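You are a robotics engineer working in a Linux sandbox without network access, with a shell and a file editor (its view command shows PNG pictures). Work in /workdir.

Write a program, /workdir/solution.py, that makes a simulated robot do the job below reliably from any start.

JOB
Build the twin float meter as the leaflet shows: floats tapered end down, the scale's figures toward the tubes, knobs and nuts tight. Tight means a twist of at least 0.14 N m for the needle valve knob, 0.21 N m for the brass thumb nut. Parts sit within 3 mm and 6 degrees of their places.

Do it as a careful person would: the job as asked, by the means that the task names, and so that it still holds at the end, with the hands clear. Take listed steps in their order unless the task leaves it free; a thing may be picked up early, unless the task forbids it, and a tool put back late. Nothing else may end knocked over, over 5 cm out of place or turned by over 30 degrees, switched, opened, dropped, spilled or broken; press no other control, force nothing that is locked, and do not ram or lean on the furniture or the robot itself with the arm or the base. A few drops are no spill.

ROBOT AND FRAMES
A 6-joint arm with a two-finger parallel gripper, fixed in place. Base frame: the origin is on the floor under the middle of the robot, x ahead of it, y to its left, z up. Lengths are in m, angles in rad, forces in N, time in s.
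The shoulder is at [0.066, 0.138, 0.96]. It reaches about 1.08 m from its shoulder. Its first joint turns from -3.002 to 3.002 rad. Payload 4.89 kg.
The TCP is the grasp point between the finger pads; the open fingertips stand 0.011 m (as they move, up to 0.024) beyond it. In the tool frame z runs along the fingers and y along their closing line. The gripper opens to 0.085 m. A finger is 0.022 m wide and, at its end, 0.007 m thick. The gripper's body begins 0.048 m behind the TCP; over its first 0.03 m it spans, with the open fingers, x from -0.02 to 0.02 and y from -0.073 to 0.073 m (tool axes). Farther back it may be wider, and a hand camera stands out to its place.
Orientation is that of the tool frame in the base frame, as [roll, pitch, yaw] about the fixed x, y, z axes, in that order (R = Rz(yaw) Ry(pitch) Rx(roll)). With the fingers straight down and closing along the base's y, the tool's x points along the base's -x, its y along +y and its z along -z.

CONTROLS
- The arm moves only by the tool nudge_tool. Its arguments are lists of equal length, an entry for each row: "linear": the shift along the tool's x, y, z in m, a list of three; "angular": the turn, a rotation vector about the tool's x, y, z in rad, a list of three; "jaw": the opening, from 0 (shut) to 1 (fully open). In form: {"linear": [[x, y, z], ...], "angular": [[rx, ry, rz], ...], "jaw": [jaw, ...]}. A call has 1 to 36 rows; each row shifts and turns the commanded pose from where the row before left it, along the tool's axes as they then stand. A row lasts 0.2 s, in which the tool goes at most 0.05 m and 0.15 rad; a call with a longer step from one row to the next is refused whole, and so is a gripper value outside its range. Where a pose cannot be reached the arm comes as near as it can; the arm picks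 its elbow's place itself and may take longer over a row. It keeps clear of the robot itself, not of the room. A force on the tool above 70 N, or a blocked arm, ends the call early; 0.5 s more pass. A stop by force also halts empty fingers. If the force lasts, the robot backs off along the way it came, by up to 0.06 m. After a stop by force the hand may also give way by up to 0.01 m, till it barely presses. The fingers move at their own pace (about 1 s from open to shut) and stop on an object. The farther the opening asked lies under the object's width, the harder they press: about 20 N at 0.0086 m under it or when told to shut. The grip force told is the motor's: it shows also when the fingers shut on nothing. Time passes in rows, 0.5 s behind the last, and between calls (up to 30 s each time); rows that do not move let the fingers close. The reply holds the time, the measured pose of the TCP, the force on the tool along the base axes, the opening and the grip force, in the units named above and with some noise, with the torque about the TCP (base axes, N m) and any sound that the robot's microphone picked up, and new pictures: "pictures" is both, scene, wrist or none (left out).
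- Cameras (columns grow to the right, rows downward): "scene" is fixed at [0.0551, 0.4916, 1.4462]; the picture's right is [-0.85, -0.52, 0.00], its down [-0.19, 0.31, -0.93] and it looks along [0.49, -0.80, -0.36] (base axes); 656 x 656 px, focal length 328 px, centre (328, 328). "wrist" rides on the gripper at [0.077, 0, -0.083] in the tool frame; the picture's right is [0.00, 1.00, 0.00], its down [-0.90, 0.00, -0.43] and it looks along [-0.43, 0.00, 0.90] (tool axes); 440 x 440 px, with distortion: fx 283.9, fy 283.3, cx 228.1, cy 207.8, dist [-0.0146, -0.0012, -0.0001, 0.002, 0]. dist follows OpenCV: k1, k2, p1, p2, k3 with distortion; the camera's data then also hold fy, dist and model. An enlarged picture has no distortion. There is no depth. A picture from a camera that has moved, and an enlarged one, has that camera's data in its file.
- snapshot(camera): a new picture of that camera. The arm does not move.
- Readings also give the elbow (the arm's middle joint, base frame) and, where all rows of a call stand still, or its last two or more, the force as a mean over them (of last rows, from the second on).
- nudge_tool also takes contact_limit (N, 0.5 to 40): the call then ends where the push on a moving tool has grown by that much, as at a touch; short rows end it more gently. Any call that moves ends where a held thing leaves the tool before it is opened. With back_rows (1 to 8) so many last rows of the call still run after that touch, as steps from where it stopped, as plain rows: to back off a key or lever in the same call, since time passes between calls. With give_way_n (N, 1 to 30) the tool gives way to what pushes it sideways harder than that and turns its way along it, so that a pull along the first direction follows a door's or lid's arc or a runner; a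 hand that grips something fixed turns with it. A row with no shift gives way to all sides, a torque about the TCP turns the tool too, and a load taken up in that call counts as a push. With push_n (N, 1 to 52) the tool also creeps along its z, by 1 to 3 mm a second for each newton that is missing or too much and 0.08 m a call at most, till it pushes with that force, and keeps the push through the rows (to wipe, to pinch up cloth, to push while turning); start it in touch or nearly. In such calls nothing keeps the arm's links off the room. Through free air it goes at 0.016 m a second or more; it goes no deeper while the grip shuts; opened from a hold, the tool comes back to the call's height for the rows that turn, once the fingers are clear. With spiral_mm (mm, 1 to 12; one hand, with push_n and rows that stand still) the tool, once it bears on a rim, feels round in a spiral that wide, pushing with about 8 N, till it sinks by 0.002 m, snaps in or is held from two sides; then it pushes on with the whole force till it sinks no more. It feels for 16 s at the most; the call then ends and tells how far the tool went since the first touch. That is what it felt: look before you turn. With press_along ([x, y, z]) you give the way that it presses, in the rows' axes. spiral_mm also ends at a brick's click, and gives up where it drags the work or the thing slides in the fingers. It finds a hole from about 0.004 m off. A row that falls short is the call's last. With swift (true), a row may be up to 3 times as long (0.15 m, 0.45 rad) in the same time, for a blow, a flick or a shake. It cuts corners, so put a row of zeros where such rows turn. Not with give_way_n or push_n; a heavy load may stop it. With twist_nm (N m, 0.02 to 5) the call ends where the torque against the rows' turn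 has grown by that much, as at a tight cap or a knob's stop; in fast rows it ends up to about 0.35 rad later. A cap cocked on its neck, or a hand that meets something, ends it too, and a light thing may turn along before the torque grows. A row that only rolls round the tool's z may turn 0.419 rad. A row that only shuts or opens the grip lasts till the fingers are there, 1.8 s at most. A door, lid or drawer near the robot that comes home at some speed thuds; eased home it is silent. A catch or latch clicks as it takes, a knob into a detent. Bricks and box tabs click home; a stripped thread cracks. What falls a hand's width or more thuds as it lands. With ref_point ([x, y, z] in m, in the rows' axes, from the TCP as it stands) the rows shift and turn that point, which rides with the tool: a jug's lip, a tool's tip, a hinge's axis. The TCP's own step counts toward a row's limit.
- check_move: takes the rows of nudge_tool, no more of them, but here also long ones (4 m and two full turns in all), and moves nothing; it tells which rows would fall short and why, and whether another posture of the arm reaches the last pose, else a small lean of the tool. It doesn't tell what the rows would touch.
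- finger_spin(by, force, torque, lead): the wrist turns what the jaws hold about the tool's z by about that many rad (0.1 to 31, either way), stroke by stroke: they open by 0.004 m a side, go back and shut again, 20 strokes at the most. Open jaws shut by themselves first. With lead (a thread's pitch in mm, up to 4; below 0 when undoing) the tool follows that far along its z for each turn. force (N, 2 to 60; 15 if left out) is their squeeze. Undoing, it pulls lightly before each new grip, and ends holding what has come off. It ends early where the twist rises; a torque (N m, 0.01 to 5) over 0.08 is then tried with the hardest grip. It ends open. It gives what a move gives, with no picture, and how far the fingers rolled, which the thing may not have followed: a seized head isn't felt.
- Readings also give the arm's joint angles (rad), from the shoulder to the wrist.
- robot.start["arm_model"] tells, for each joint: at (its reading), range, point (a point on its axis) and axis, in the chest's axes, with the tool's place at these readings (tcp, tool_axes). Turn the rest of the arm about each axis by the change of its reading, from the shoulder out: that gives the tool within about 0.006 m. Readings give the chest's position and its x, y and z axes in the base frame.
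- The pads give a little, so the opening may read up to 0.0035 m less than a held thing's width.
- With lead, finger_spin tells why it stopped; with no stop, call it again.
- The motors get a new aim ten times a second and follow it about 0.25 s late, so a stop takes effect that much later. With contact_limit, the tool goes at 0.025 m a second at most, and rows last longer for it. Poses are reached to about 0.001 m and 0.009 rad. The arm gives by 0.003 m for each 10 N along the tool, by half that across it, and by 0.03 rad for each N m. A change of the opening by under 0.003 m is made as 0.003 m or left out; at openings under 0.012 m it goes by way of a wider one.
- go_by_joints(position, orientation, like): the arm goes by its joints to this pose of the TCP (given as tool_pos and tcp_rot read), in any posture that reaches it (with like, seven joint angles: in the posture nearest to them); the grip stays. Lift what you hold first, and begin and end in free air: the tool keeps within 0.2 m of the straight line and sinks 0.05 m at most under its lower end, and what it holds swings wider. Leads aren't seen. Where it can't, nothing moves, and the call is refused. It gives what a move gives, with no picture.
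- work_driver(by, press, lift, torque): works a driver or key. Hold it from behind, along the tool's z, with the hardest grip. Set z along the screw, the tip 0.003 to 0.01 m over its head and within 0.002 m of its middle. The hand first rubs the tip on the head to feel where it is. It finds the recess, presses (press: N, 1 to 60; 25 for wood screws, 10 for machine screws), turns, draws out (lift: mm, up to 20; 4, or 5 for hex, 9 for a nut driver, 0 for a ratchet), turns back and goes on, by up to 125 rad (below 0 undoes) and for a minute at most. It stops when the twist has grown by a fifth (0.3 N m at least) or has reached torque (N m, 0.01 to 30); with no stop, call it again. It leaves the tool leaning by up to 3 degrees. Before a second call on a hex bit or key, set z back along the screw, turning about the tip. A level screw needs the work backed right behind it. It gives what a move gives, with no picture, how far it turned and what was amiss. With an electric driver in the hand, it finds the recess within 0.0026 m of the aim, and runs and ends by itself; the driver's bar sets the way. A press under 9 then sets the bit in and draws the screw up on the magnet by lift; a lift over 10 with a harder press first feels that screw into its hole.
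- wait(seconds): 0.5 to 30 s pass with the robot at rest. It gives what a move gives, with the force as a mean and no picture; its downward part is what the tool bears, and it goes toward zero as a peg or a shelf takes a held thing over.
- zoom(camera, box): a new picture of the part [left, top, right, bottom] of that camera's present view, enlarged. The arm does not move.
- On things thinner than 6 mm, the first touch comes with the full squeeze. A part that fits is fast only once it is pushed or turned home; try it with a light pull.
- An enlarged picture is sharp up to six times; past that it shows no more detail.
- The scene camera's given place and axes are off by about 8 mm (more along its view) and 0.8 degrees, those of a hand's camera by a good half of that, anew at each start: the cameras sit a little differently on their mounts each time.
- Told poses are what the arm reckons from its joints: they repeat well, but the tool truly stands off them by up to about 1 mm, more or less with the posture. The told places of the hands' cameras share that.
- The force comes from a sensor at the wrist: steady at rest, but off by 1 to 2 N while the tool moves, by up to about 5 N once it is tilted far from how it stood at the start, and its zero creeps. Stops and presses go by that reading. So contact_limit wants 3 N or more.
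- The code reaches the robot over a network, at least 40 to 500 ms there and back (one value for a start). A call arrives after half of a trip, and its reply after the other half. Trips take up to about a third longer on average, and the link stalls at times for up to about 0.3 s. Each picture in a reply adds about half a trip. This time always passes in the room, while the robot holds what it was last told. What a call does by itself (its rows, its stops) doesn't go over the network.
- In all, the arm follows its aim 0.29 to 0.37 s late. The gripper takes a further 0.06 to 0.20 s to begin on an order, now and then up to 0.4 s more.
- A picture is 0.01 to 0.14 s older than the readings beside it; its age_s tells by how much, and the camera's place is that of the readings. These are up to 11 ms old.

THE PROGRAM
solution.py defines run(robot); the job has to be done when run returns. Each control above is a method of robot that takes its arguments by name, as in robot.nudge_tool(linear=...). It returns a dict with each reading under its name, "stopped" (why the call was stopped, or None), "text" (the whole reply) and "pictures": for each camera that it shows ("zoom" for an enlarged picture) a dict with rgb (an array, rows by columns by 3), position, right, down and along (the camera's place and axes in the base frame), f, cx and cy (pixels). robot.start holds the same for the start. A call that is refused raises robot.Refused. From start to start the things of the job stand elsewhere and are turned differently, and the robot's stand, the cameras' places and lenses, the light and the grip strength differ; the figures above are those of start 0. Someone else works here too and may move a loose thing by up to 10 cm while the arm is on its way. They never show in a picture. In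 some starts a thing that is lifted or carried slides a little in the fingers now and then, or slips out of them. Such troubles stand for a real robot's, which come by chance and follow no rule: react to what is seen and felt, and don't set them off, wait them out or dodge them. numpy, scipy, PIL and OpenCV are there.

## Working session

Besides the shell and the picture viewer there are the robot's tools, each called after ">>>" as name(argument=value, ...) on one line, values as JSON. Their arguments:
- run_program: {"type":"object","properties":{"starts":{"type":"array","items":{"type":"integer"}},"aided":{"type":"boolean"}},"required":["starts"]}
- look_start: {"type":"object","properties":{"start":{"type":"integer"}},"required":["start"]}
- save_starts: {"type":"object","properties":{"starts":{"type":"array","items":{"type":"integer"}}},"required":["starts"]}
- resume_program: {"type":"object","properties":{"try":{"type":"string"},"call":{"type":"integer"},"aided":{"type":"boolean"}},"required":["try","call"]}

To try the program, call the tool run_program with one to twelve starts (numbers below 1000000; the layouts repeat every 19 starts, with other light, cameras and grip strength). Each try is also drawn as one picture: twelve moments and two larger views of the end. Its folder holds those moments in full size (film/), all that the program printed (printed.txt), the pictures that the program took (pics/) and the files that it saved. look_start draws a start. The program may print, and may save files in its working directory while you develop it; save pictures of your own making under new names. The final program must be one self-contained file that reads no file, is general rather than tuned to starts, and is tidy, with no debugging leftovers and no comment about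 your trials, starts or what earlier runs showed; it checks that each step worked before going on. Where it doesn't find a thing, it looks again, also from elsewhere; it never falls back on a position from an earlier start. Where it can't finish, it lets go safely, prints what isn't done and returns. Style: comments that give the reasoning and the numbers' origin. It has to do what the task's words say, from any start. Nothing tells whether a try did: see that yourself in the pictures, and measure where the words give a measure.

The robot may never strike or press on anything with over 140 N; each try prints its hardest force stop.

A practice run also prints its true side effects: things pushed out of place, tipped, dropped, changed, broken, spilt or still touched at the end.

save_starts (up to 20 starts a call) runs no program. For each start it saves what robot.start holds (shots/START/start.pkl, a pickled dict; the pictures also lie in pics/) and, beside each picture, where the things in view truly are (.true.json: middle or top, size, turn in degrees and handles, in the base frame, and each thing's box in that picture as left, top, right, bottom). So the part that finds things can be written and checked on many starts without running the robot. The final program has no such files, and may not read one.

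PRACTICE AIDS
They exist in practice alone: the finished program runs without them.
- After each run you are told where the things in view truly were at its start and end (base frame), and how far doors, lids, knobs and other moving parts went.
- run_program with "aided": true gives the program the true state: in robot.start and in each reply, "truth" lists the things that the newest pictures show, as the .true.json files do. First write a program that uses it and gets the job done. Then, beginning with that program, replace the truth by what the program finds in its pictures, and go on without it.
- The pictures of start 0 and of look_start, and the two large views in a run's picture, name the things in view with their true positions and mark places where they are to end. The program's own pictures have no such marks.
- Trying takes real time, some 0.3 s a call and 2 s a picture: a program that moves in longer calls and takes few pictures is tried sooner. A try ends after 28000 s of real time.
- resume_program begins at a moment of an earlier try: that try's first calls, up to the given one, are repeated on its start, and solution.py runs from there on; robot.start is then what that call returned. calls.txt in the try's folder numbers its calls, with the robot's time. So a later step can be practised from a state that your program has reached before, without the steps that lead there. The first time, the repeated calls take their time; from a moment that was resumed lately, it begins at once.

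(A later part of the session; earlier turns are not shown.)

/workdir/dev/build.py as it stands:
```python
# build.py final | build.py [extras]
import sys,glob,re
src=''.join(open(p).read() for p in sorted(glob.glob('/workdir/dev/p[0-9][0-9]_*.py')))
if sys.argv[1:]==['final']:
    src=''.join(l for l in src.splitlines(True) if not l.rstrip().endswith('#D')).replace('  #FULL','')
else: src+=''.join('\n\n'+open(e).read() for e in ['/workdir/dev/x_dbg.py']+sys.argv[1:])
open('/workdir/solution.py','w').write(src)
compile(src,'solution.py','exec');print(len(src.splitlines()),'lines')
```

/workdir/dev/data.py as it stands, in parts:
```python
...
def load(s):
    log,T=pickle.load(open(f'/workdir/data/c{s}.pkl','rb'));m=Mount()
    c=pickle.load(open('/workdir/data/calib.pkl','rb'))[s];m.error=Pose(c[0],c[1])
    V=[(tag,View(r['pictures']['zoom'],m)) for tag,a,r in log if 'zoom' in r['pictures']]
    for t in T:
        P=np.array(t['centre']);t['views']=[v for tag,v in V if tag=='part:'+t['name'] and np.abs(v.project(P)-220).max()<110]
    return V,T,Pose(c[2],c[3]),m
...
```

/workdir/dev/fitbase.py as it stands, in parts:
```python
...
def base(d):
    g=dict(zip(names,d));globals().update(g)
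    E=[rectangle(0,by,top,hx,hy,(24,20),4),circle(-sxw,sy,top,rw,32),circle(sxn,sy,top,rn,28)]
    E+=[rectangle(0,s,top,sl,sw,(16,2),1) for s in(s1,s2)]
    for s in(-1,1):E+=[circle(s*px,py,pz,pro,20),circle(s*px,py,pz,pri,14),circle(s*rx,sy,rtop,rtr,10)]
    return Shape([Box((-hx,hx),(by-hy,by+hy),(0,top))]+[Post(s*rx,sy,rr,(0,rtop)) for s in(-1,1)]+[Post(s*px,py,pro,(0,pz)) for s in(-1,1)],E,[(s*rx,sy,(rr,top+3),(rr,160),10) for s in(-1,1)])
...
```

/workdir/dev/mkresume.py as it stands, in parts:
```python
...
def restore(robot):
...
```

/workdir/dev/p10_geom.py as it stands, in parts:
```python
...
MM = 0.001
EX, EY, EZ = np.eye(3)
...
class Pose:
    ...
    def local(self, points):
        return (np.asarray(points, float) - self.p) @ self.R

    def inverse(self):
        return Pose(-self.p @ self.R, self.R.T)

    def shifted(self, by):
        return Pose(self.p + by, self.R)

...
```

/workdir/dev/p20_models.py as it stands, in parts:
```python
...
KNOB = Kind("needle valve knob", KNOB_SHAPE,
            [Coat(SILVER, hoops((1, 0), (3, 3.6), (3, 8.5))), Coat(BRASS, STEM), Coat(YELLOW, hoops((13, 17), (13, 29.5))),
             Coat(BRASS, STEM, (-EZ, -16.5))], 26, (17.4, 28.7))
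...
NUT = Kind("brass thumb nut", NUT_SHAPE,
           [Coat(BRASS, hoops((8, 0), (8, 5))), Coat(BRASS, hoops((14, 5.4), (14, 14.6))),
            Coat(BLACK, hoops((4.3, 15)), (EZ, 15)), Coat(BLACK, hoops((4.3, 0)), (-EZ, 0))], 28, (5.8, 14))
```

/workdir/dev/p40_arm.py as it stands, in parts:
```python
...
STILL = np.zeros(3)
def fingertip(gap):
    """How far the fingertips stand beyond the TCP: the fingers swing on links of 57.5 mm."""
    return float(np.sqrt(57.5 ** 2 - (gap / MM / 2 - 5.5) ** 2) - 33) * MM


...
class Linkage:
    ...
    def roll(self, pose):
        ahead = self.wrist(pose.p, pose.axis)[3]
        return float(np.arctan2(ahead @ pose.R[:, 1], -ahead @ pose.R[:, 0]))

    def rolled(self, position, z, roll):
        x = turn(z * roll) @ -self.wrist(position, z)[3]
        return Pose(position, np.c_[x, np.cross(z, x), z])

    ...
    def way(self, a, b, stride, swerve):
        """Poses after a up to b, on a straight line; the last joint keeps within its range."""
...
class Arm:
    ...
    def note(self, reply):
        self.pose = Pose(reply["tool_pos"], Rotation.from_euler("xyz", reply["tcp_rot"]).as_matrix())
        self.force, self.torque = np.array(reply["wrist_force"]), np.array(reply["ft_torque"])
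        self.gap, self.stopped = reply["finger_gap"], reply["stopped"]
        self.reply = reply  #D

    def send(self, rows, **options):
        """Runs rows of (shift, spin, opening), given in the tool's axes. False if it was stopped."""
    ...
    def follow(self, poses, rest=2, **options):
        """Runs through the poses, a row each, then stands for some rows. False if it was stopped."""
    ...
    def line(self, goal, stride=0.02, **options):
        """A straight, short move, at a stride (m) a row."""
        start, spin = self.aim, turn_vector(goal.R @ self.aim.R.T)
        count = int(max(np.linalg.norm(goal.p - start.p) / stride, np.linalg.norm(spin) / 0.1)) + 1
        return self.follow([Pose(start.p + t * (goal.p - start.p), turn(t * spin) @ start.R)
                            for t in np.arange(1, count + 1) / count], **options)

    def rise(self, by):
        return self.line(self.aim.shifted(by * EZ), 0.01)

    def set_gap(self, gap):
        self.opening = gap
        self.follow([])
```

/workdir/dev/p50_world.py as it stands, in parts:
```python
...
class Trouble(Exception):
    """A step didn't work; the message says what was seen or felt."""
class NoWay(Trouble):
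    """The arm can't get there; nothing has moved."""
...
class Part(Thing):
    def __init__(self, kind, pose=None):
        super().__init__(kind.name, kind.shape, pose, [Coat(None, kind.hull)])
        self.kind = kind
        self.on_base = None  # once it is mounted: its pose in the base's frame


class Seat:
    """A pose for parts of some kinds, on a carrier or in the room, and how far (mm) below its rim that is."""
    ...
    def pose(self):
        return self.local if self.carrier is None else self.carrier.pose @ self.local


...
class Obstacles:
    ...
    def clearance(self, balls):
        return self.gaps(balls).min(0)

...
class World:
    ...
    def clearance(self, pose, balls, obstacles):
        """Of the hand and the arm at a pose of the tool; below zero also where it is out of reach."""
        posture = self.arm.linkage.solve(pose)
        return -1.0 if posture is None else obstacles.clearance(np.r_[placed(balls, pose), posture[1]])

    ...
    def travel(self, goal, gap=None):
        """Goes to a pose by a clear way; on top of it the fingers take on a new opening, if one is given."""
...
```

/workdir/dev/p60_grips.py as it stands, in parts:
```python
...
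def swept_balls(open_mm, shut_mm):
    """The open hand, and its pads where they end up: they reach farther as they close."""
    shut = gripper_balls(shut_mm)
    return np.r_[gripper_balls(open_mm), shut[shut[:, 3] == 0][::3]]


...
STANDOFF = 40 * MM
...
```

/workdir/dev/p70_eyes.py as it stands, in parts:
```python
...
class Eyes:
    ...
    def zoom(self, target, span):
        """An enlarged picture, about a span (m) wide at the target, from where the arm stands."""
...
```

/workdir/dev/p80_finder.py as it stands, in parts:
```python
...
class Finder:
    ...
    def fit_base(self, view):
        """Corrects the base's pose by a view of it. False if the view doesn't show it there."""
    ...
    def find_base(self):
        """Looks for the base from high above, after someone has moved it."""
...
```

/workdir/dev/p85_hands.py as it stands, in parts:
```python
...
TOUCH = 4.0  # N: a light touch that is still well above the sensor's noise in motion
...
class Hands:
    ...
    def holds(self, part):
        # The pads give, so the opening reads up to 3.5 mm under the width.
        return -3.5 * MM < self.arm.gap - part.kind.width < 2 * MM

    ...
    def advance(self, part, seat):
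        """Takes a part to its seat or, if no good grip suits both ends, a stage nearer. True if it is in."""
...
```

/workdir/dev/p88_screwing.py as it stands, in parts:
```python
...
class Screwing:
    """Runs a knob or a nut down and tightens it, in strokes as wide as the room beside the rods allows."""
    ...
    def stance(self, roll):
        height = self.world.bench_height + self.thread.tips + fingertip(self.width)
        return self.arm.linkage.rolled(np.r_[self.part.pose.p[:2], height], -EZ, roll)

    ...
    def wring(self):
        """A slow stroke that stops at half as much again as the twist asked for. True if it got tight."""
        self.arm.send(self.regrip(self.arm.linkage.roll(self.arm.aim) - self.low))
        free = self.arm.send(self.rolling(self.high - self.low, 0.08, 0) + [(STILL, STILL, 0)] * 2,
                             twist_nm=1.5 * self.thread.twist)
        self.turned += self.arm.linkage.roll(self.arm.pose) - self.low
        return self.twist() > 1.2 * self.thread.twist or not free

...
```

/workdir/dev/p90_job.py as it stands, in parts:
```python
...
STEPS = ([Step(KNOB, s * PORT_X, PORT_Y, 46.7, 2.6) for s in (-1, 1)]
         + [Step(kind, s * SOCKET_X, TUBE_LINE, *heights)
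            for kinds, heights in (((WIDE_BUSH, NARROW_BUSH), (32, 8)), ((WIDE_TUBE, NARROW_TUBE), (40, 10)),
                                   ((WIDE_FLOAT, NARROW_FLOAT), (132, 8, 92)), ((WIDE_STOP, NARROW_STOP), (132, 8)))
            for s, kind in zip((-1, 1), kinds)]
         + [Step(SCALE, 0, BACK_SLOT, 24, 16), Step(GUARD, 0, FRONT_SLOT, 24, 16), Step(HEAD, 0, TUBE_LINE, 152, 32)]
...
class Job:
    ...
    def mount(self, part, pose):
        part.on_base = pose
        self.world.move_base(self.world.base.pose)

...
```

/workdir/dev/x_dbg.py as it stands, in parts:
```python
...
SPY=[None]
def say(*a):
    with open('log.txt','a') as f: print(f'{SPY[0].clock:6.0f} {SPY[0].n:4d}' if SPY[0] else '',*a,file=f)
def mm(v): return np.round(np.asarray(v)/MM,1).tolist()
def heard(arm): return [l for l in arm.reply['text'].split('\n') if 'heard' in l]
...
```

```bash
cd /workdir; grep -v "  lower" runs/014_start0/log.txt | sed -n 60,90p | cut -c1-200; python3 - <<'E'
import json,glob
f=sorted(glob.glob('/workdir/shots/0/pics/*.true.json'))[0]
j=json.load(open(f))
for t in (j if isinstance(j,list) else j.get('things',[])):
    if 'knob' in t['name'] or 'nut' in t['name']: print(t)
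E
cat > dev/x_exp.py <<'E'
def truth_of(job,part):
    job.finder.eyes.zoom(part.middle,0.1)
    c=[t for t in SPY[0].last if part.name in t['name']]
    if not c: return None
    t=min(c,key=lambda t:np.linalg.norm(t['centre']-part.middle))
    return {k:v for k,v in t.items() if k in('centre','turn','yaw','turn_deg','tilt','foot_top_z')}
def steps(job,part,by,n,every=3):
    arm=job.world.arm
    for k in range(n):
        arm.send([(STILL,by*EZ,0)]+[(STILL,STILL,0)]*3)
        say('step',by,k,'aim',round(arm.linkage.roll(arm.aim),3),'roll',round(arm.linkage.roll(arm.pose),3),arm.force.round(1),arm.torque.round(3),truth_of(job,part) if k%every==every-1 else '')
def spin(job,part,**k):
    arm=job.world.arm
    r=job.world.robot.finger_spin(**k);arm.note(r);arm.aim=arm.pose;arm.opening=arm.gap
    say('SPIN',k,[l for l in r['text'].split('\n') if not l.startswith(('joint','elbow','chest','truth'))][:14],truth_of(job,part))
def goto_roll(s,roll):
    arm=s.arm
    arm.send([(STILL,STILL,s.gap)]*2);arm.line(s.stance(roll));arm.set_gap(0)
def probe(job,part,s):
    say('truth',truth_of(job,part))
    goto_roll(s,s.low);say('--- forward');steps(job,part,0.03,18)
    goto_roll(s,s.high);say('--- back');steps(job,part,-0.03,15)
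    goto_roll(s,s.low);say('--- wring')
    for _ in range(3):
        t=s.wring();say('wring',t,truth_of(job,part))
        if t:break
    goto_roll(s,s.high);say('--- back');steps(job,part,-0.03,15)
    for _ in range(3):
        goto_roll(s,s.low);spin(job,part,by=0.45,force=60,torque=0.35,lead=1.0)
    goto_roll(s,s.high);say('--- back');steps(job,part,-0.03,15)
def run(robot):
    try:
        job=restore(robot);w=job.world
        if SPY[0].clock<600:
            part=min((p for p in w.parts if p.kind is KNOB and p.pose is not None),key=lambda p:np.linalg.norm(p.pose.p-w.arm.pose.p))
            job.mount(part,STEPS[0].release)
            s=Screwing(job.hands,part);say('window',s.low,s.high)
            probe(job,part,s)
    except Exception: say(traceback.format_exc());print(traceback.format_exc()[-600:])
E
python3 dev/build.py dev/x_state.py dev/x_exp.py; cat dev/mkresume.py | head -30
```

```text
   267  127 base [-0.3, 0.0, 0.0] 0.02 0.9 137
   267  127 window 0.02 0.58
   274  130 stroke 0.09  [ 0.1 -0.1  0.7] [ 0.05  0.08 -0.03] 25.6 19.7 0.58 [0.3, -0.0, 36.0] []
   285  131 stroke 0.36  [ 0.6 -0.7  0.5] [ 0.08  0.14 -0.02] 25.2 19.9 0.57 [0.2, 0.1, 35.2] []
   292  132 stroke 0.53  [ 0.  -1.1  0.4] [ 0.14  0.02 -0.03] 25.6 19.9 0.58 [0.2, 0.3, 35.3] []
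   293  133 pull True True [0.0, 0.2, -0.1] [-0.4 -0.6  0.3]
   298  135 stroke 0.62  [3.4 1.3 0.6] [0.06 0.01 0.02] 25.6 19.9 0.58 [0.2, 0.2, 35.4] []
   308  136 stroke 0.89  [ 0.1 -0.5  0.3] [ 0.06  0.06 -0.03] 25.6 20.0 0.58 [0.3, 0.2, 35.5] []
   318  137 stroke 1.16  [-0.3 -0.1  0.4] [ 0.    0.   -0.03] 25.6 19.9 0.58 [0.3, -0.0, 35.7] []
   327  138 stroke 1.43  [ 0.2 -0.3  0.7] [ 0.03  0.06 -0.03] 25.6 20.4 0.57 [0.2, 0.1, 35.7] []
   338  139 stroke 1.69  [ 0.1 -0.3  0.4] [ 0.04  0.04 -0.03] 26.0 19.6 0.58 [0.2, 0.2, 35.7] []
   347  140 stroke 1.96  [ 0.2 -0.6  0.2] [ 0.1   0.07 -0.02] 25.6 19.5 0.58 [0.2, 0.2, 35.7] []
   357  141 stroke 2.23  [ 0.3 -0.8  0.4] [ 0.12  0.06 -0.02] 25.6 19.5 0.58 [0.4, 0.1, 35.9] []
   368  142 stroke 2.5  [ 0.2 -1.1  0.7] [ 0.15  0.13 -0.01] 26.0 19.8 0.58 [0.4, -0.3, 35.3] []
   377  143 stroke 2.76  [-0.2 -0.5  0.6] [ 0.05  0.1  -0.04] 26.0 19.7 0.57 [0.4, -0.3, 35.8] []
   387  144 stroke 3.03  [-0.7 -0.7  0.6] [ 0.07  0.01 -0.04] 25.6 19.9 0.57 [0.3, -0.2, 35.1] []
   396  145 stroke 3.3  [-0.1 -0.8  0.4] [ 0.09  0.07 -0.03] 25.6 19.6 0.58 [0.3, -0.2, 35.5] []
   406  146 stroke 3.57  [ 0.  -0.4  0.1] [ 0.05  0.05 -0.03] 26.0 19.9 0.57 [0.3, -0.0, 35.7] []
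   416  147 stroke 3.83  [-0.1 -0.7  0.5] [ 0.08  0.06 -0.01] 25.6 20.2 0.58 [0.3, 0.1, 35.8] []
   426  148 stroke 4.1  [ 0.4 -0.8  0.5] [ 0.12  0.06 -0.02] 25.6 20.3 0.58 [0.3, 0.3, 35.9] []
   435  149 stroke 4.37  [0.2 0.2 2.4] [0.01 0.15 0.  ] 26.0 20.0 0.58 [0.4, -0.4, 35.8] []
   444  150 stroke 4.63  [-0.7 -0.5  2.6] [0.09 0.02 0.01] 26.0 20.3 0.58 [0.3, -0.2, 35.8] []
   454  151 stroke 4.9  [-0.1 -0.8  0.1] [ 0.1   0.04 -0.04] 25.6 19.9 0.58 [0.3, -0.1, 35.8] []
   464  152 stroke 5.17  [ 0.1 -0.5  0.4] [ 0.06  0.06 -0.03] 26.0 19.4 0.58 [0.4, 0.2, 35.0] []
   473  153 stroke 5.44  [-0.3 -0.4  0.4] [ 0.05 -0.03 -0.03] 26.0 19.9 0.58 [0.3, 0.4, 35.2] []
   483  154 stroke 5.7  [-0.3 -0.3  0.3] [ 0.03  0.03 -0.02] 25.6 19.5 0.58 [0.4, 0.1, 35.4] []
   493  155 stroke 5.97  [-0.1 -0.4  0.6] [0.02 0.08 0.18] 26.0 19.8 0.57 [0.4, -0.0, 34.9] []
   497  157 stroke 5.97 stopped in row 2: the torque grew by the amount asked; the commanded p [ 0.3 -0.3  0.3] [ 0.05  0.02 -0.21] 25.6 19.6 0.04 [0.7, 0.1, 35.1] []
   501  159 stroke 5.98 stopped in row 2: the torque grew by the amount asked; the commanded p [ 0.3 -0.7  0.6] [ 0.1   0.06 -0.22] 25.6 19.3 0.04 [0.7, -0.0, 35.2] []
   504  162 mounted 1 needle valve knob q1.62 c0.92 s0.00 e0.70 n112 at [-34.0, -45.0, 57.0] tilt 0 [0.1, 0.2, 1.1]
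   509  165 base [-0.0, 0.3, 0.0] -0.11 0.72 307
{'name': 'needle valve knob', 'centre': [0.362, -0.686, 0.759], 'size': [0.026, 0.026, 0.03], 'yaw': -112.0, 'tilt': 0, 'foot_top_z': [0.744, 0.774], 'box': [421, 380, 427, 388]}
{'name': 'brass thumb nut', 'centre': [0.541, -0.615, 0.751], 'size': [0.028, 0.028, 0.015], 'yaw': 137.0, 'tilt': 0, 'foot_top_z': [0.744, 0.759], 'box': [372, 379, 379, 385]}
{'name': 'needle valve knob', 'centre': [0.457, -0.547, 0.759], 'size': [0.026, 0.026, 0.03], 'yaw': 48.0, 'tilt': 0, 'foot_top_z': [0.744, 0.774], 'box': [385, 389, 392, 397]}
{'name': 'brass thumb nut', 'centre': [0.286, -0.666, 0.752], 'size': [0.028, 0.028, 0.015], 'yaw': 123.0, 'tilt': 6, 'foot_top_z': [0.743, 0.762], 'box': [438, 390, 446, 396]}
2425 lines
# mkresume.py run call [call...] -> dev/x_state.py : world states for resume_program
import sys,pickle,base64,zlib,numpy as np
run=sys.argv[1];start=int(run.split('start')[1])
E=[]
with open(f'/workdir/runs/{run}/events.pkl','rb') as f:
    while True:
        try: E.append(pickle.load(f))
        except EOFError: break
s=pickle.load(open(f'/workdir/shots/{start}/start.pkl','rb'));s.pop('truth',None)
for p in s['pictures'].values(): p['rgb']=np.zeros_like(p['rgb'])
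sv=[e for e in E if e['tag']=='survey'][0]
clock={int(l.split()[0]):float(l.split()[1]) for l in open(f'/workdir/runs/{run}/calls.txt') if l[0].isdigit()}
S={clock[int(n)]:[e for e in E if e['n']<=int(n) and e['views']][-1] for n in sys.argv[2:]}
blob=base64.b64encode(zlib.compress(pickle.dumps((s,sv['bench'],sv['outline'],S)))).decode()
open('/workdir/dev/x_state.py','w').write('''
import base64,zlib
_START,_BENCH,_OUTLINE,_STATES=pickle.loads(zlib.decompress(base64.b64decode(%r)))
def _up(x): return Pose(x[1],x[2])
def restore(robot):
    robot=Spy(robot);now=robot.wait(seconds=0.5);robot.start=_START
    job=Job(robot);w=job.world;w.arm.note(now);w.arm.aim=w.arm.pose;w.arm.opening=w.arm.gap
    e=_STATES[min(_STATES,key=lambda t:abs(t-now['clock']))]
    job.finder.bench=UNSEEN_PARTS.pose=_up(_BENCH);job.finder.outline=_OUTLINE
    job.finder.eyes.mount.error=_up(e['mount'][0]);job.finder.eyes.mount.gain=e['mount'][1]
    for name,tube,pose,mounted in e['things']:
        pose=_up(pose)
        if name=='meter base': w.base.pose=pose
        elif name=='leaflet': w.things.append(Thing(name,LEAFLET,pose,LEAFLET_COATS))
        elif name=='tray':
            t=Thing(name,TUBE_TRAY if tube else FRAME_TRAY,pose);w.things.append(t)
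```

>>> resume_program(try="014_start0", call=154, aided=true)

```text
start 0: the program ran to its end; ended at 665 s after 125 calls; force stops 0; side effects: fm valve1 is still touched; picture: runs/015_start0/film.png
truly, at the start (base frame, m): wide tube bush middle [0.824, -0.324, 0.753], turned -43.0 degrees; wide sight tube middle [0.701, -0.156, 0.794], turned 0.0 degrees; wide float middle [0.672, -0.248, 0.755], turned 132.0 degrees; wide float stop middle [0.75, -0.393, 0.754], turned -154.0 degrees; narrow tube bush middle [0.682, -0.331, 0.753], turned -125.0 degrees; narrow sight tube middle [0.771, -0.345, 0.794], turned -135.0 degrees; narrow float stop middle [0.589, -0.301, 0.75], turned -111.0 degrees; scale plate middle [0.489, -0.708, 0.796], turned -134.0 degrees; splash guard middle [0.449, -0.669, 0.796], turned -134.0 degrees; head block middle [0.362, -0.606, 0.752], turned -36.0 degrees; needle valve knob middle [0.362, -0.686, 0.759], turned -112.0 degrees; brass thumb nut middle [0.541, -0.615, 0.751], turned 137.0 degrees; needle valve knob middle [0.457, -0.547, 0.759], turned 48.0 degrees; brass thumb nut middle [0.286, -0.666, 0.752], turned 123.0 degrees
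truly, at the end (base frame, m): wide tube bush middle [0.824, -0.324, 0.753], turned -43.0 degrees; wide sight tube middle [0.701, -0.156, 0.794], turned 0.0 degrees; wide float middle [0.672, -0.248, 0.755], turned 132.0 degrees; wide float stop middle [0.75, -0.393, 0.754], turned -154.0 degrees; narrow tube bush middle [0.682, -0.331, 0.753], turned -125.0 degrees; narrow sight tube middle [0.771, -0.345, 0.794], turned -135.0 degrees; narrow float stop middle [0.589, -0.301, 0.75], turned -111.0 degrees; head block middle [0.362, -0.606, 0.752], turned -36.0 degrees; needle valve knob middle [0.362, -0.686, 0.759], turned -112.0 degrees; brass thumb nut middle [0.541, -0.615, 0.751], turned 137.0 degrees; needle valve knob middle [0.59, -0.422, 0.796], turned 65.0 degrees; brass thumb nut middle [0.286, -0.666, 0.752], turned 123.0 degrees; float meter base middle [0.597, -0.477, 0.832], turned -135.0 degrees; tube parts tray middle [0.74, -0.257, 0.748], turned -135.0 degrees; float meter leaflet middle [0.771, -0.64, 0.873], turned -137.0 degrees; frame parts tray middle [0.415, -0.636, 0.75], turned -134.0 degrees
```

```bash
cd /workdir; cat runs/015_start0/log.txt | sed "s/'centre': //; s/'foot_top_z'.*//" | cut -c1-520
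```

```text
   484    1 window 0.020000000000002682 0.5800000000000032
   484    2 truth {[0.59, -0.422, 0.796], 'yaw': 134.0, 'tilt': 0, 
   490    5 --- forward
   492    6 step 0.03 0 aim 0.049 roll 0.046 [ 0.3 -0.3  0.6] [0.04 0.04 0.01] 
   493    7 step 0.03 1 aim 0.078 roll 0.075 [ 0.3 -0.5  0.4] [0.06 0.07 0.01] 
   495    9 step 0.03 2 aim 0.107 roll 0.105 [ 0.2 -0.2 -0.2] [0.02 0.04 0.  ] {[0.59, -0.422, 0.796], 'yaw': 129.0, 'tilt': 0, 
   497   10 step 0.03 3 aim 0.138 roll 0.139 [ 0.1 -0.4  0.3] [0.04 0.04 0.02] 
   498   11 step 0.03 4 aim 0.167 roll 0.167 [-0.3 -0.8  0.1] [ 0.11 -0.01  0.  ] 
   500   13 step 0.03 5 aim 0.197 roll 0.198 [ 0.3 -0.8  0.1] [0.12 0.07 0.01] {[0.59, -0.422, 0.796], 'yaw': 124.0, 'tilt': 0, 
   502   14 step 0.03 6 aim 0.227 roll 0.226 [ 0.3 -0.3  0.4] [0.05 0.07 0.  ] 
   503   15 step 0.03 7 aim 0.257 roll 0.257 [ 0.4 -0.6  0.5] [0.08 0.1  0.  ] 
   505   17 step 0.03 8 aim 0.287 roll 0.289 [ 0.  -0.3 -0.1] [ 0.05  0.02 -0.02] {[0.59, -0.422, 0.796], 'yaw': 119.0, 'tilt': 0, 
   507   18 step 0.03 9 aim 0.317 roll 0.317 [ 0.1 -0.8  0.5] [0.1  0.04 0.01] 
   508   19 step 0.03 10 aim 0.348 roll 0.349 [ 0.2 -0.5  0.5] [0.06 0.04 0.01] 
   510   21 step 0.03 11 aim 0.378 roll 0.38 [ 0.4 -0.7  0.3] [0.11 0.07 0.02] {[0.59, -0.422, 0.796], 'yaw': 114.0, 'tilt': 0, 
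   512   22 step 0.03 12 aim 0.408 roll 0.405 [ 0.2 -0.6  0.4] [0.08 0.06 0.02] 
   513   23 step 0.03 13 aim 0.438 roll 0.439 [ 0.3 -0.4  0.2] [0.05 0.05 0.01] 
   515   25 step 0.03 14 aim 0.467 roll 0.466 [ 0.1 -0.9  0.2] [0.12 0.05 0.02] {[0.59, -0.422, 0.796], 'yaw': 109.0, 'tilt': 0, 
   517   26 step 0.03 15 aim 0.497 roll 0.497 [ 0.3 -0.7  0.1] [0.1  0.07 0.01] 
   518   27 step 0.03 16 aim 0.527 roll 0.526 [ 0.1 -0.6  0.1] [0.1  0.01 0.02] 
   520   29 step 0.03 17 aim 0.557 roll 0.558 [-0.2 -0.6  0.5] [ 0.08 -0.01  0.01] {[0.59, -0.422, 0.796], 'yaw': 103.0, 'tilt': 0, 
   524   32 --- back
   526   33 step -0.03 0 aim 0.552 roll 0.555 [-0.3 -0.6  2.9] [ 0.13  0.01 -0.03] 
   528   34 step -0.03 1 aim 0.523 roll 0.525 [ 0.5 -0.7  0.2] [ 0.08  0.06 -0.03] 
   529   36 step -0.03 2 aim 0.494 roll 0.497 [ 0.8 -1.   0.3] [ 0.12  0.12 -0.03] {[0.59, -0.422, 0.796], 'yaw': 109.0, 'tilt': 0, 
   531   37 step -0.03 3 aim 0.464 roll 0.466 [ 0.3 -0.2  3.1] [ 0.07  0.09 -0.03] 
   532   38 step -0.03 4 aim 0.433 roll 0.43 [ 0.5 -0.6  0.5] [ 0.07  0.07 -0.04] 
   534   40 step -0.03 5 aim 0.403 roll 0.405 [-0.4 -0.5  2.7] [ 0.11 -0.02 -0.04] {[0.59, -0.422, 0.796], 'yaw': 115.0, 'tilt': 0, 
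   536   41 step -0.03 6 aim 0.373 roll 0.372 [ 0.  -0.8  3.1] [ 0.14  0.04 -0.04] 
   538   42 step -0.03 7 aim 0.343 roll 0.343 [-0.2 -0.3  2.8] [ 0.09  0.01 -0.04] 
   539   44 step -0.03 8 aim 0.313 roll 0.314 [0.2 0.  3.2] [ 0.05  0.06 -0.03] {[0.59, -0.422, 0.796], 'yaw': 120.0, 'tilt': 0, 
   541   45 step -0.03 9 aim 0.283 roll 0.287 [0.  0.  2.7] [ 0.04  0.04 -0.04] 
   542   46 step -0.03 10 aim 0.253 roll 0.256 [0.2 0.  3.1] [ 0.06  0.06 -0.04] 
   544   48 step -0.03 11 aim 0.223 roll 0.219 [ 0.3 -0.1  3.2] [ 0.05  0.06 -0.03] {[0.59, -0.422, 0.796], 'yaw': 125.0, 'tilt': 0, 
   546   49 step -0.03 12 aim 0.193 roll 0.191 [ 0.3 -0.1  3.2] [ 0.06  0.05 -0.04] 
   548   50 step -0.03 13 aim 0.163 roll 0.165 [ 0.1 -0.2  3. ] [ 0.06  0.03 -0.03] 
   549   52 step -0.03 14 aim 0.133 roll 0.136 [ 0.2 -0.7  2.7] [ 0.13  0.06 -0.03] {[0.59, -0.422, 0.796], 'yaw': 130.0, 'tilt': 0, 
   554   55 --- wring
   559   57 stroke 0.09  [3.5 1.3 0. ] [0.05 0.02 0.02] 26.0 19.4 0.58 [0.0, 0.3, 35.4] []
   559   58 wring False {[0.59, -0.422, 0.796], 'yaw': 98.0, 'tilt': 0, 
   566   60 stroke 0.18  [ 0.  -0.7  0.2] [0.08 0.01 0.09] 25.6 19.8 0.58 [0.3, 0.5, 35.4] []
   566   61 wring False {[0.59, -0.422, 0.796], 'yaw': 67.0, 'tilt': 0, 
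   571   63 stroke 0.21 stopped in row 4: the torque grew by the amount asked; the commanded p [ 0.4 -0.8  0.1] [ 0.13  0.08 -0.23] 25.6 19.9 0.22 [0.5, 0.1, 35.4] []
   571   64 wring True {[0.59, -0.422, 0.796], 'yaw': 60.0, 'tilt': 0, 
   576   67 --- back
   578   68 step -0.03 0 aim 0.55 roll 0.552 [ 0.3 -0.4  0.2] [ 0.06  0.08 -0.16] 
   580   69 step -0.03 1 aim 0.52 roll 0.521 [ 0.4 -0.5  0.5] [ 0.08  0.07 -0.18] 
   581   71 step -0.03 2 aim 0.49 roll 0.491 [ 0.2 -0.5  0.1] [ 0.08  0.03 -0.14] {[0.59, -0.422, 0.796], 'yaw': 65.0, 'tilt': 0, 
   583   72 step -0.03 3 aim 0.459 roll 0.456 [ 0.4 -0.4  0.2] [ 0.06  0.06 -0.09] 
   584   73 step -0.03 4 aim 0.43 roll 0.43 [ 0.6 -1.1 -0.1] [ 0.14  0.05 -0.09] 
   586   75 step -0.03 5 aim 0.399 roll 0.397 [ 0.5 -0.6  0.2] [ 0.09  0.08 -0.09] {[0.59, -0.422, 0.796], 'yaw': 69.0, 'tilt': 0, 
   588   76 step -0.03 6 aim 0.369 roll 0.369 [ 0.1 -0.5  0. ] [ 0.07  0.05 -0.07] 
   589   77 step -0.03 7 aim 0.338 roll 0.336 [ 0.1 -0.2 -0.3] [ 0.03  0.03 -0.09] 
   591   79 step -0.03 8 aim 0.309 roll 0.312 [ 0.2 -0.4  0.1] [ 0.06  0.04 -0.07] {[0.59, -0.422, 0.796], 'yaw': 74.0, 'tilt': 0, 
   593   80 step -0.03 9 aim 0.279 roll 0.277 [ 0.2 -0.1  0.2] [ 0.    0.05 -0.07] 
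   594   81 step -0.03 10 aim 0.249 roll 0.25 [ 0.4 -0.4  0.3] [ 0.07  0.07 -0.06] 
   596   83 step -0.03 11 aim 0.219 roll 0.22 [ 0.  -0.6  0. ] [ 0.08  0.01 -0.03] {[0.59, -0.422, 0.796], 'yaw': 80.0, 'tilt': 0, 
   598   84 step -0.03 12 aim 0.189 roll 0.19 [-0.1 -0.8  0.2] [ 0.08  0.   -0.03] 
   599   85 step -0.03 13 aim 0.16 roll 0.161 [ 0.  -0.5  0.2] [ 0.06  0.02 -0.04] 
   601   87 step -0.03 14 aim 0.129 roll 0.128 [ 0.4 -0.7  0.2] [ 0.09  0.07 -0.03] {[0.59, -0.422, 0.796], 'yaw': 85.0, 'tilt': 0, 
   611   92 SPIN {'by': 0.45, 'force': 60, 'torque': 0.35, 'lead': 1.0} ['clock: 611.2', 'tool_pos: [0.5898, -0.4218, 0.8222]', 'tcp_rot: [3.138, 0.0, 1.803]', 'wrist_force: [0.2, -0.6, -0.3]', 'mean force: [0.44, -0.75, -0.22]', 'ft_torque: [0.1, 0.04, 0.01]', 'finger_gap: 0.0389', 'grip_force: 0.2', 'fingers rolled: 0.454', 'strokes: 1'] {[0.59, -0.422, 0.796], 'yaw': 60.0, 'tilt': 0, 
   623   97 SPIN {'by': 0.45, 'force': 60, 'torque': 0.35, 'lead': 1.0} ['clock: 623.3', 'tool_pos: [0.5899, -0.422, 0.8213]', 'tcp_rot: [-3.14, 0.0, 1.801]', 'wrist_force: [0.3, -0.6, -0.1]', 'mean force: [0.2, -0.55, 0.05]', 'ft_torque: [0.09, 0.05, 0.01]', 'finger_gap: 0.0384', 'grip_force: 0.1', 'fingers rolled: 0.454', 'strokes: 1'] {[0.59, -0.422, 0.796], 'yaw': 52.0, 'tilt': 0, 
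   635  102 SPIN {'by': 0.45, 'force': 60, 'torque': 0.35, 'lead': 1.0} ['clock: 635.4', 'tool_pos: [0.59, -0.422, 0.8221]', 'tcp_rot: [3.142, 0.0, 1.8]', 'wrist_force: [0.0, -0.4, 0.2]', 'mean force: [0.11, -0.55, 0.16]', 'ft_torque: [0.05, 0.02, 0.0]', 'finger_gap: 0.0384', 'grip_force: 0.0', 'fingers rolled: 0.454', 'strokes: 1'] {[0.59, -0.422, 0.796], 'yaw': 52.0, 'tilt': 0, 
   640  105 --- back
   642  106 step -0.03 0 aim 0.554 roll 0.559 [ 0.2 -0.6  0.1] [ 0.1   0.06 -0.2 ] 
   644  107 step -0.03 1 aim 0.525 roll 0.528 [-0.1 -0.5  0. ] [ 0.04 -0.01 -0.23] 
   645  109 step -0.03 2 aim 0.497 roll 0.504 [-0.1 -0.7  0.4] [ 0.09 -0.02 -0.2 ] {[0.59, -0.422, 0.796], 'yaw': 54.0, 'tilt': 0, 
   647  110 step -0.03 3 aim 0.469 roll 0.474 [ 0.3 -0.8  0. ] [ 0.08  0.03 -0.16] 
   648  111 step -0.03 4 aim 0.439 roll 0.437 [ 0.1 -0.2 -0.1] [ 0.05  0.05 -0.14] 
   650  113 step -0.03 5 aim 0.408 roll 0.405 [-0.2 -0.6 -0.2] [ 0.07 -0.03 -0.16] {[0.59, -0.422, 0.796], 'yaw': 54.0, 'tilt': 0, 
   652  114 step -0.03 6 aim 0.379 roll 0.381 [ 0.1 -0.4 -0.2] [ 0.06  0.02 -0.23] 
   654  115 step -0.03 7 aim 0.349 roll 0.351 [ 0.1 -0.8  0.4] [ 0.09  0.01 -0.22] 
   655  117 step -0.03 8 aim 0.32 roll 0.322 [ 0.1 -0.7  0.1] [ 0.1  0.  -0.2] {[0.59, -0.422, 0.796], 'yaw': 55.0, 'tilt': 0, 
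   657  118 step -0.03 9 aim 0.289 roll 0.287 [-0.1 -0.5  0. ] [ 0.06  0.01 -0.21] 
   658  119 step -0.03 10 aim 0.258 roll 0.255 [-0.1 -0.5  0.5] [ 0.06 -0.05 -0.17] 
   660  121 step -0.03 11 aim 0.229 roll 0.233 [-0.1 -0.5  0.3] [ 0.05  0.02 -0.21] {[0.59, -0.422, 0.796], 'yaw': 60.0, 'tilt': 0, 
   662  122 step -0.03 12 aim 0.199 roll 0.198 [ 0.2 -0.6 -0.1] [ 0.1   0.04 -0.17] 
   664  123 step -0.03 13 aim 0.168 roll 0.165 [ 0.5 -0.5  0.4] [ 0.07  0.07 -0.15] 
   665  125 step -0.03 14 aim 0.139 roll 0.14 [ 0.5 -0.4 -0.3] [ 0.05  0.08 -0.18] {[0.59, -0.422, 0.796], 'yaw': 65.0, 'tilt': 0, 
```

```bash
cd /workdir; for s in 0 2 7 10; do echo "--- $s"; awk '/===== brass/{n++} n>=1' runs/014_start$s/log.txt | grep -E "stroke|window|start thread|feel|=====" | sed 's/stopped in row \([0-9]*\): the torque grew by the amount asked; the commanded p/STOP\1/; s/ \[\]$//' | awk 'NR<=16' | cut -c1-130; done
```

```text
--- 0
  1403  529 ===== brass thumb nut
  1436  545 feel [0.0, 0.0, 0.0] above -0.3 off [0.1, -0.0, -0.3]
  1439  546 start thread [-3.1 -1.8  0.7] [ 0.06 -0.01 -0.01]
  1446  551 window -1.2 1.2
  1455  554 stroke 0.38  [-0.6 -0.4  0.1] [ 0.08 -0.04 -0.02] 27.6 19.9 1.2 [0.0, -0.2, 18.9]
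  1461  555 stroke 0.76  [-0.5 -0.4 -0.8] [ 0.04 -0.02 -0.03] 27.6 19.5 1.2 [0.2, 0.0, 18.6]
  1470  558 stroke 1.15  [-0.4  0.1  0.3] [-0.02 -0.04 -0.03] 27.1 20.2 1.2 [0.2, 0.0, 18.9]
  1480  559 stroke 1.91  [2.4 1.3 0.5] [ 0.04  0.04 -0.01] 26.8 19.6 1.21 [0.4, 0.4, 18.1]
  1490  560 stroke 2.67  [-0.2  0.   0.1] [ 0.   -0.05 -0.06] 27.6 19.4 1.2 [0.3, 0.2, 18.3]
  1500  561 stroke 3.44  [-0.4 -0.1  0.6] [ 0.03 -0.01 -0.05] 27.6 19.6 1.2 [0.2, 0.1, 18.1]
  1510  562 stroke 4.2  [-0.8  0.2  0.1] [ 0.01 -0.07 -0.05] 28.1 19.7 1.2 [0.2, 0.0, 18.1]
  1520  563 stroke 4.97  [-0.2  0.4 -0.1] [-0.02  0.01 -0.05] 27.6 20.0 1.2 [0.1, 0.0, 18.4]
  1531  564 stroke 5.73  [-0.7 -0.3 -1.6] [ 0.04 -0.03 -0.04] 27.1 19.9 1.2 [0.1, -0.1, 17.7]
  1543  566 stroke 6.11  [0.  0.1 0.7] [-0.03 -0.01 -0.02] 28.1 20.0 1.2 [0.1, 0.1, 18.9]
  1554  568 stroke 6.49  [-0.9  0.4  0.6] [-0.03 -0.07 -0.05] 27.1 19.5 1.2 [0.2, 0.2, 17.9]
  1568  570 stroke 6.88  [-0.3  0.6  1. ] [-0.05  0.03  0.07] 26.8 19.9 1.2 [0.2, 0.1, 18.3]
--- 2
  1458  533 ===== brass thumb nut
  1486  548 feel [0.0, 0.0, 0.0] above -0.3 off [0.3, -0.3, -0.3]
  1488  549 start thread [ 0.4 -0.1 -0.2] [ 0.03 -0.03  0.03]
  1495  554 window -1.2 1.2
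  1505  557 stroke 0.38  [-3.  -0.9  0. ] [0.   0.03 0.04] 27.6 30.0 1.2 [-0.6, 0.3, 18.6]
  1510  558 stroke 0.76  [-0.8 -0.6  0.3] [ 0.06 -0.04 -0.02] 27.2 29.4 1.2 [-0.7, 0.2, 18.7]
  1518  561 stroke 1.15  [-0.6  3.1  0.9] [0.02 0.03 0.03] 27.6 29.8 1.2 [-0.5, 0.5, 19.0]
  1530  562 stroke 1.91  [-0.3  0.2  0.9] [-0.06  0.01  0.01] 27.2 29.7 1.2 [-0.5, 0.4, 19.0]
  1539  563 stroke 2.67  [0.1 0.2 0.4] [-0.04  0.06  0.  ] 26.8 29.3 1.2 [-0.7, 0.6, 19.4]
  1549  564 stroke 3.44  [0.  0.  0.1] [-0.02  0.02  0.  ] 27.6 29.3 1.2 [-0.7, 0.7, 19.0]
  1560  565 stroke 4.2  [ 0.2 -0.5 -1.7] [-0.01  0.04 -0.03] 27.6 30.5 1.2 [-0.4, 0.4, 18.6]
  1570  566 stroke 4.97  [ 0.4 -0.9  0.4] [ 0.1   0.04 -0.02] 28.0 29.8 1.2 [-0.5, 0.6, 19.8]
  1580  567 stroke 5.73  [ 0.3 -0.2  0.7] [-0.01  0.04 -0.01] 28.0 29.3 1.2 [-0.4, 0.6, 20.0]
  1593  569 stroke 6.11  [ 0.6 -0.5  3. ] [0.07 0.1  0.03] 27.6 29.4 1.2 [-0.6, 0.2, 19.9]
  1604  571 stroke 6.5  [ 0.  -0.8  1.2] [0.07 0.   0.03] 27.2 29.9 1.21 [-0.5, 0.5, 19.4]
  1616  573 stroke 6.88  [ 0.4 -0.3  0.6] [0.   0.05 0.14] 27.2 29.4 1.2 [-0.3, 0.6, 19.0]
--- 7
  1372  533 ===== brass thumb nut
  1401  549 feel [0.0, 0.0, 0.0] above -0.4 off [-0.0, 0.1, -0.4]
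  1404  550 start thread [ 0.3  0.3 -0.4] [-0.1   0.03  0.03]
  1411  555 window -1.2 1.2
  1420  558 stroke 0.38  [ 1.1 -2.6 -0.2] [-0.15  0.    0.05] 27.5 34.3 1.2 [-0.3, -1.1, 19.4]
  1425  559 stroke 0.76  [ 0.   0.9 -0.7] [-0.18 -0.03 -0.01] 27.5 33.9 1.2 [0.0, -0.6, 19.0]
  1434  562 stroke 1.15  [ 0.2  0.8 -0.8] [-0.14 -0.01  0.01] 27.5 33.1 1.2 [-0.1, -0.8, 18.9]
  1444  563 stroke 1.91  [ 0.1  0.6 -0.8] [-0.11  0.02  0.03] 26.9 34.1 1.2 [0.0, -0.6, 19.8]
  1454  564 stroke 2.67  [-0.1  1.1 -1. ] [-0.16 -0.06  0.04] 27.2 34.1 1.2 [0.1, -0.6, 19.9]
  1464  565 stroke 3.44  [ 0.2  0.7 -0.8] [-0.14  0.02  0.  ] 27.5 34.0 1.21 [0.0, -0.6, 19.8]
  1474  566 stroke 4.2  [ 0.5  0.7 -0.8] [-0.15  0.03 -0.02] 28.1 34.5 1.2 [0.0, -0.7, 19.8]
  1486  567 stroke 4.97  [0.1 1.1 1. ] [-0.09 -0.05 -0.02] 28.1 33.9 1.2 [-0.2, -0.6, 20.7]
  1496  568 stroke 5.73  [ 0.4  0.7 -3.1] [-0.15 -0.01 -0.01] 27.5 33.4 1.2 [-0.1, -0.6, 19.0]
  1508  570 stroke 6.11  [0.3 0.8 1.9] [-0.1  -0.01  0.04] 28.1 34.0 1.2 [-0.2, -0.4, 20.6]
  1519  572 stroke 6.49  [ 0.4  0.7 -0.7] [-0.13  0.01  0.  ] 27.2 32.8 1.2 [0.0, -0.5, 19.4]
  1533  574 stroke 6.88  [-0.3  1.2 -3.2] [-0.2  -0.07  0.14] 28.1 33.5 1.2 [-0.1, -0.6, 19.0]
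--- 10
  1489  550 ===== brass thumb nut
  1517  565 feel [0.0, 0.0, 0.0] above -0.2 off [0.0, -0.0, -0.2]
  1519  566 start thread [0.9 1.1 0.4] [-0.12  0.18  0.07]
  1527  571 window -1.2 1.2
  1537  574 stroke 0.38  [ 5.1 -0.5  0.1] [-0.05  0.19  0.06] 27.2 21.9 1.21 [0.5, -0.1, 19.2]
  1542  575 stroke 0.76  [1.6 1.3 0. ] [-0.19  0.17  0.01] 27.6 21.2 1.2 [0.4, -0.5, 18.9]
  1551  578 stroke 1.15  [1.3 0.7 0.2] [-0.09  0.19  0.01] 27.2 22.0 1.2 [0.4, -0.5, 18.9]
  1560  579 stroke 1.91  [ 1.4  0.8 -0.1] [-0.1   0.16  0.02] 27.6 22.0 1.2 [0.4, -0.4, 18.9]
  1570  580 stroke 2.67  [1.1 1.  0.4] [-0.14  0.17 -0.01] 27.6 22.1 1.2 [0.4, -0.5, 18.9]
  1581  581 stroke 3.44  [ 1.1  0.2 -2. ] [-0.07  0.12  0.03] 27.6 22.1 1.2 [0.5, -0.3, 18.6]
  1592  582 stroke 4.2  [0.4 1.1 0.2] [-0.14  0.06  0.  ] 27.6 21.5 1.2 [0.3, -0.7, 20.0]
  1603  583 stroke 4.97  [0.8 0.7 0. ] [-0.09  0.11  0.  ] 26.8 21.1 1.2 [0.4, -0.3, 19.0]
  1613  584 stroke 5.73  [0.5 1.1 0. ] [-0.16  0.04 -0.02] 27.6 22.0 1.2 [0.5, -0.3, 19.8]
  1625  586 stroke 6.11  [1.1 0.8 0.5] [-0.11  0.09  0.01] 27.6 21.8 1.2 [0.4, -0.4, 19.8]
  1637  588 stroke 6.49  [ 0.9  0.9 -0.2] [-0.11  0.09  0.02] 27.9 21.9 1.2 [0.5, -0.2, 19.3]
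  1650  590 stroke 6.88  [1.1 1.  0.1] [-0.09  0.14  0.22] 27.2 21.8 1.2 [0.3, -0.4, 19.1]
```

```bash
cd /workdir; cp dev/p88_screwing.py dev/old/p88_v1.py; cat > dev/p88_screwing.py <<'E'


# ------------------------------------------------------------------ screwing

class Thread:
    """How far (mm) a part goes down from its first touch, at which pitch, and the twist (N m) that is
    tight. `tips` is a height of the fingertips over the bench at which the pads cover it all the way."""

    def __init__(self, travel, pitch, twist, tips):
        self.travel, self.twist, self.tips = travel * MM, twist, tips * MM
        self.turning = 2 * np.pi * travel / pitch


THREADS = {KNOB: Thread(5.9, 1.0, 0.14, 58), NUT: Thread(7.9, 1.25, 0.21, 171.5)}


class Screwing:
    """Turns a knob or a nut, in strokes as wide as the room beside the rods allows."""
    ROLL = 0.41  # rad a row, just under the arm's limit
    STEP = 0.2  # rad between two readings of the twist, which grows by 0.1 N m in that once a part is seated
    SIDE_STIFFNESS = 5000  # N/m, of the hand across its axis

    def __init__(self, hands, part):
        self.hands, self.world, self.arm, self.part = hands, hands.world, hands.arm, part
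        self.thread, self.width = THREADS[part.kind], part.kind.width
        self.gap = self.width + 8 * MM
        self.low, self.high = self.window()
        self.rest_force, self.rest_twist = np.zeros(3), 0.0

    def stance(self, roll):
        height = self.world.bench_height + self.thread.tips + fingertip(self.width)
        return self.arm.linkage.rolled(np.r_[self.part.pose.p[:2], height], -EZ, roll)

    def window(self):
        """The widest range of the last joint, up to 2.4 rad, in which the hand keeps 3 mm clear."""
        balls = swept_balls(round(self.gap / MM), round(self.width / MM))
        obstacles, rolls = self.world.obstacles(self.part), np.arange(-2.9, 2.91, 0.04)
        runs = [list(run) for clear, run in itertools.groupby(
            rolls, lambda roll: self.world.clearance(self.stance(roll), balls, obstacles) > 3 * MM) if clear]
        runs = [run for run in runs if run[-1] - run[0] > self.STEP]
        if not runs:
            raise NoWay("there is no room to turn it")
        run = max(runs, key=lambda run: min(run[-1] - run[0], 2.4) - 0.03 * abs(np.mean(run)))
        half = min(run[-1] - run[0], 2.4) / 2
        middle = np.clip(0, run[0] + half, run[-1] - half)
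        return middle - half, middle + half

    def __enter__(self):
        """Brings the open fingers down round the part."""
        world, arm, finder = self.world, self.arm, self.hands.finder
        world.travel(self.stance(self.low).shifted(STANDOFF * EZ), self.gap)
        if not finder.fit_base(finder.eyes.zoom(world.base.pose((0, -0.01, 0.04)), 0.2)):
            finder.find_base()
            world.travel(self.stance(self.low).shifted(STANDOFF * EZ), self.gap)
        say("window", round(self.low, 2), round(self.high, 2))  #D
        arm.follow([self.stance(self.low).shifted(STANDOFF * EZ)], rest=0)
        if not arm.line(self.stance(self.low), 0.005, contact_limit=TOUCH + 1):
            raise Trouble("the fingers met something on the way down")
        self.rest_force, self.rest_twist = arm.force, arm.torque[2]
        arm.set_gap(0)
        return self

    def __exit__(self, *trouble):
        if self.world.held is None:
            self.arm.set_gap(max(self.gap, self.arm.gap + 4 * MM))
            self.arm.rise(STANDOFF)

    def rolling(self, by, gap):
        count = int(abs(by) / self.ROLL) + 1
        return [(STILL, by / count * EZ, gap)] * count

    def regrip(self, back):
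        """Rows that open, go back and shut. They also yield to the side force of the last grip:
        the base is loose, and about 10 N would drag it."""
        side = (self.arm.force - self.rest_force) * [1, 1, 0]
        centring = (np.linalg.norm(side) > 1.5) * 0.6 * side / self.SIDE_STIFFNESS @ self.arm.aim.R
        return ([(STILL, STILL, self.gap), (centring, STILL, self.gap)] + self.rolling(-back, self.gap)
                + [(STILL, STILL, self.gap), (STILL, STILL, 0)])

    def turn_by(self, stroke, count=1):
        """Some strokes in one call, with a new grip wherever the window ends. Gives the twist after them."""
        rows, roll = [], self.arm.linkage.roll(self.arm.aim)
        for k in range(count):
            if roll + stroke > self.high + 0.02:
                rows += [(shift * (k == 0), spin, gap) for shift, spin, gap in self.regrip(roll - self.low)]
                roll = self.low
            rows += self.rolling(stroke, 0) + [(STILL, STILL, 0)] * 2
            roll += stroke
        free = self.arm.send(rows)
        self.part.turning += count * stroke
        say("stroke", round(self.part.turning / 2 / np.pi, 2), "twist", round(self.arm.torque[2] - self.rest_twist, 2), (self.arm.stopped or "")[:70], self.arm.force.round(1), self.arm.torque.round(2), mm(self.arm.gap), self.arm.reply["grip_force"], round(self.arm.linkage.roll(self.arm.pose), 2), mm(self.arm.pose.p - self.part.pose.p), heard(self.arm))  #D
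        if not free:
            raise Trouble(f"a stroke was stopped: {self.arm.stopped}")
        if not self.hands.holds(self.part):
            raise Trouble("it isn't between the fingers")
        return self.arm.torque[2] - self.rest_twist

    def run_down(self, turning):
        """Full strokes up to a total turning. False if the twist rises first."""
        sweep, most = self.high - self.low, 1
        while turning - self.part.turning > self.STEP:
            stroke = min(sweep, turning - self.part.turning)
            if self.turn_by(stroke, min(most, int((turning - self.part.turning) / stroke))) > 0.1:
                return False
            most = self.arm.ROWS // (6 + 2 * len(self.rolling(sweep, 0)))
        return True

    def has_caught(self):
        """A light pull tells whether the thread holds."""
        held = self.arm.aim
        self.arm.line(held.shifted(3 * MM * EZ), 0.001, contact_limit=TOUCH - 1)
        caught = self.arm.pose.p[2] - held.p[2] < 2 * MM
        say("pull", caught, bool(self.arm.stopped), mm(self.arm.pose.p - held.p), self.arm.force.round(1))  #D
        self.arm.line(held, 0.002)
        return caught

    def screw_in(self):
        """Runs the part down to a fifth of a turn short of its seat."""
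        if self.run_down(np.pi) and not self.has_caught():
            self.world.held, self.world.in_hand = self.part, self.arm.pose.inverse() @ self.part.pose
            self.part.turning = 0.0
            raise Trouble("its thread didn't catch")
        self.run_down(self.thread.turning - 0.5 * np.pi)  #FULL

    def wring(self, goal):
        """Turns on in steps till the twist reaches a goal, or the pads slip. Gives the highest twist read.

        The arm's own stop by torque isn't used: it comes late and then turns the part back.
        """
        highest, stalled = 0.0, 0
        for _ in range(60):
            twist = self.turn_by(self.STEP)
            stalled = stalled + 1 if 0.1 < highest > twist - 0.015 else 0
            highest = max(highest, twist)
            if highest >= goal or stalled == 6:
                break
        return highest
E
python3 - <<'E'
import re
p='/workdir/dev/p50_world.py';s=open(p).read()
s=s.replace("""        self.on_base = None  # once it is mounted: its pose in the base's frame
""","""        self.on_base = None  # once it is mounted: its pose in the base's frame
        self.turning = 0.0  # how far it has been screwed in
""");open(p,'w').write(s)
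E
cat > dev/x_exp.py <<'E'
def truth_of(job,part):
    job.finder.eyes.zoom(job.world.base.pose((0,0,0.15)),0.3)
    return [(t['name'].split()[-1],mm(job.world.base.pose.local(t['centre']))[0],t['foot_top_z'],t['tilt'],t['yaw']) for t in SPY[0].last if any(w in t['name'] for w in('nut','head','stop'))]
def run(robot):
    try:
        job=restore(robot);w=job.world
        w.parts+= [Part(NUT) for _ in range(2-sum(p.kind is NUT for p in w.parts))]
        nuts=[]
        for step in STEPS[-2:]:
            seat=Seat([step.kind], step.release, w.base, step.depth)
            part=min((p for p in w.parts if p.kind is NUT and p.on_base is None),key=lambda p:np.linalg.norm(p.middle-seat.pose.p))
            assert job.hands.advance(part,seat)
            job.mount(part,step.release)
            with Screwing(job.hands,part) as s: s.screw_in()
            job.mount(part,step.end);nuts.append(part)
            say('truth',truth_of(job,part))
        say('BOTH IN')
        for part,goal in ((nuts[0],0.1),(nuts[1],0.1),(nuts[0],0.28),(nuts[1],0.28),(nuts[0],0.28)):
            with Screwing(job.hands,part) as s: say('wring',goal,s.wring(goal))
            say('truth',truth_of(job,part))
        for part in nuts[:1]:
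            with Screwing(job.hands,part) as s:
                arm=w.arm
                arm.set_gap(s.gap);arm.line(s.stance(s.high));arm.set_gap(0)
                for k in range(24):
                    arm.send([(STILL,-0.04*EZ,0)]+[(STILL,STILL,0)]*2)
                    say('back',round(arm.linkage.roll(arm.pose),3),round(arm.torque[2]-s.rest_twist,2),[t for t in truth_of(job,part) if t[0]=='nut'] if k%3==2 else '')
    except Exception: say(traceback.format_exc());print(traceback.format_exc()[-600:])
E
python3 dev/build.py dev/x_state.py dev/x_exp.py
```

```text
2434 lines
```

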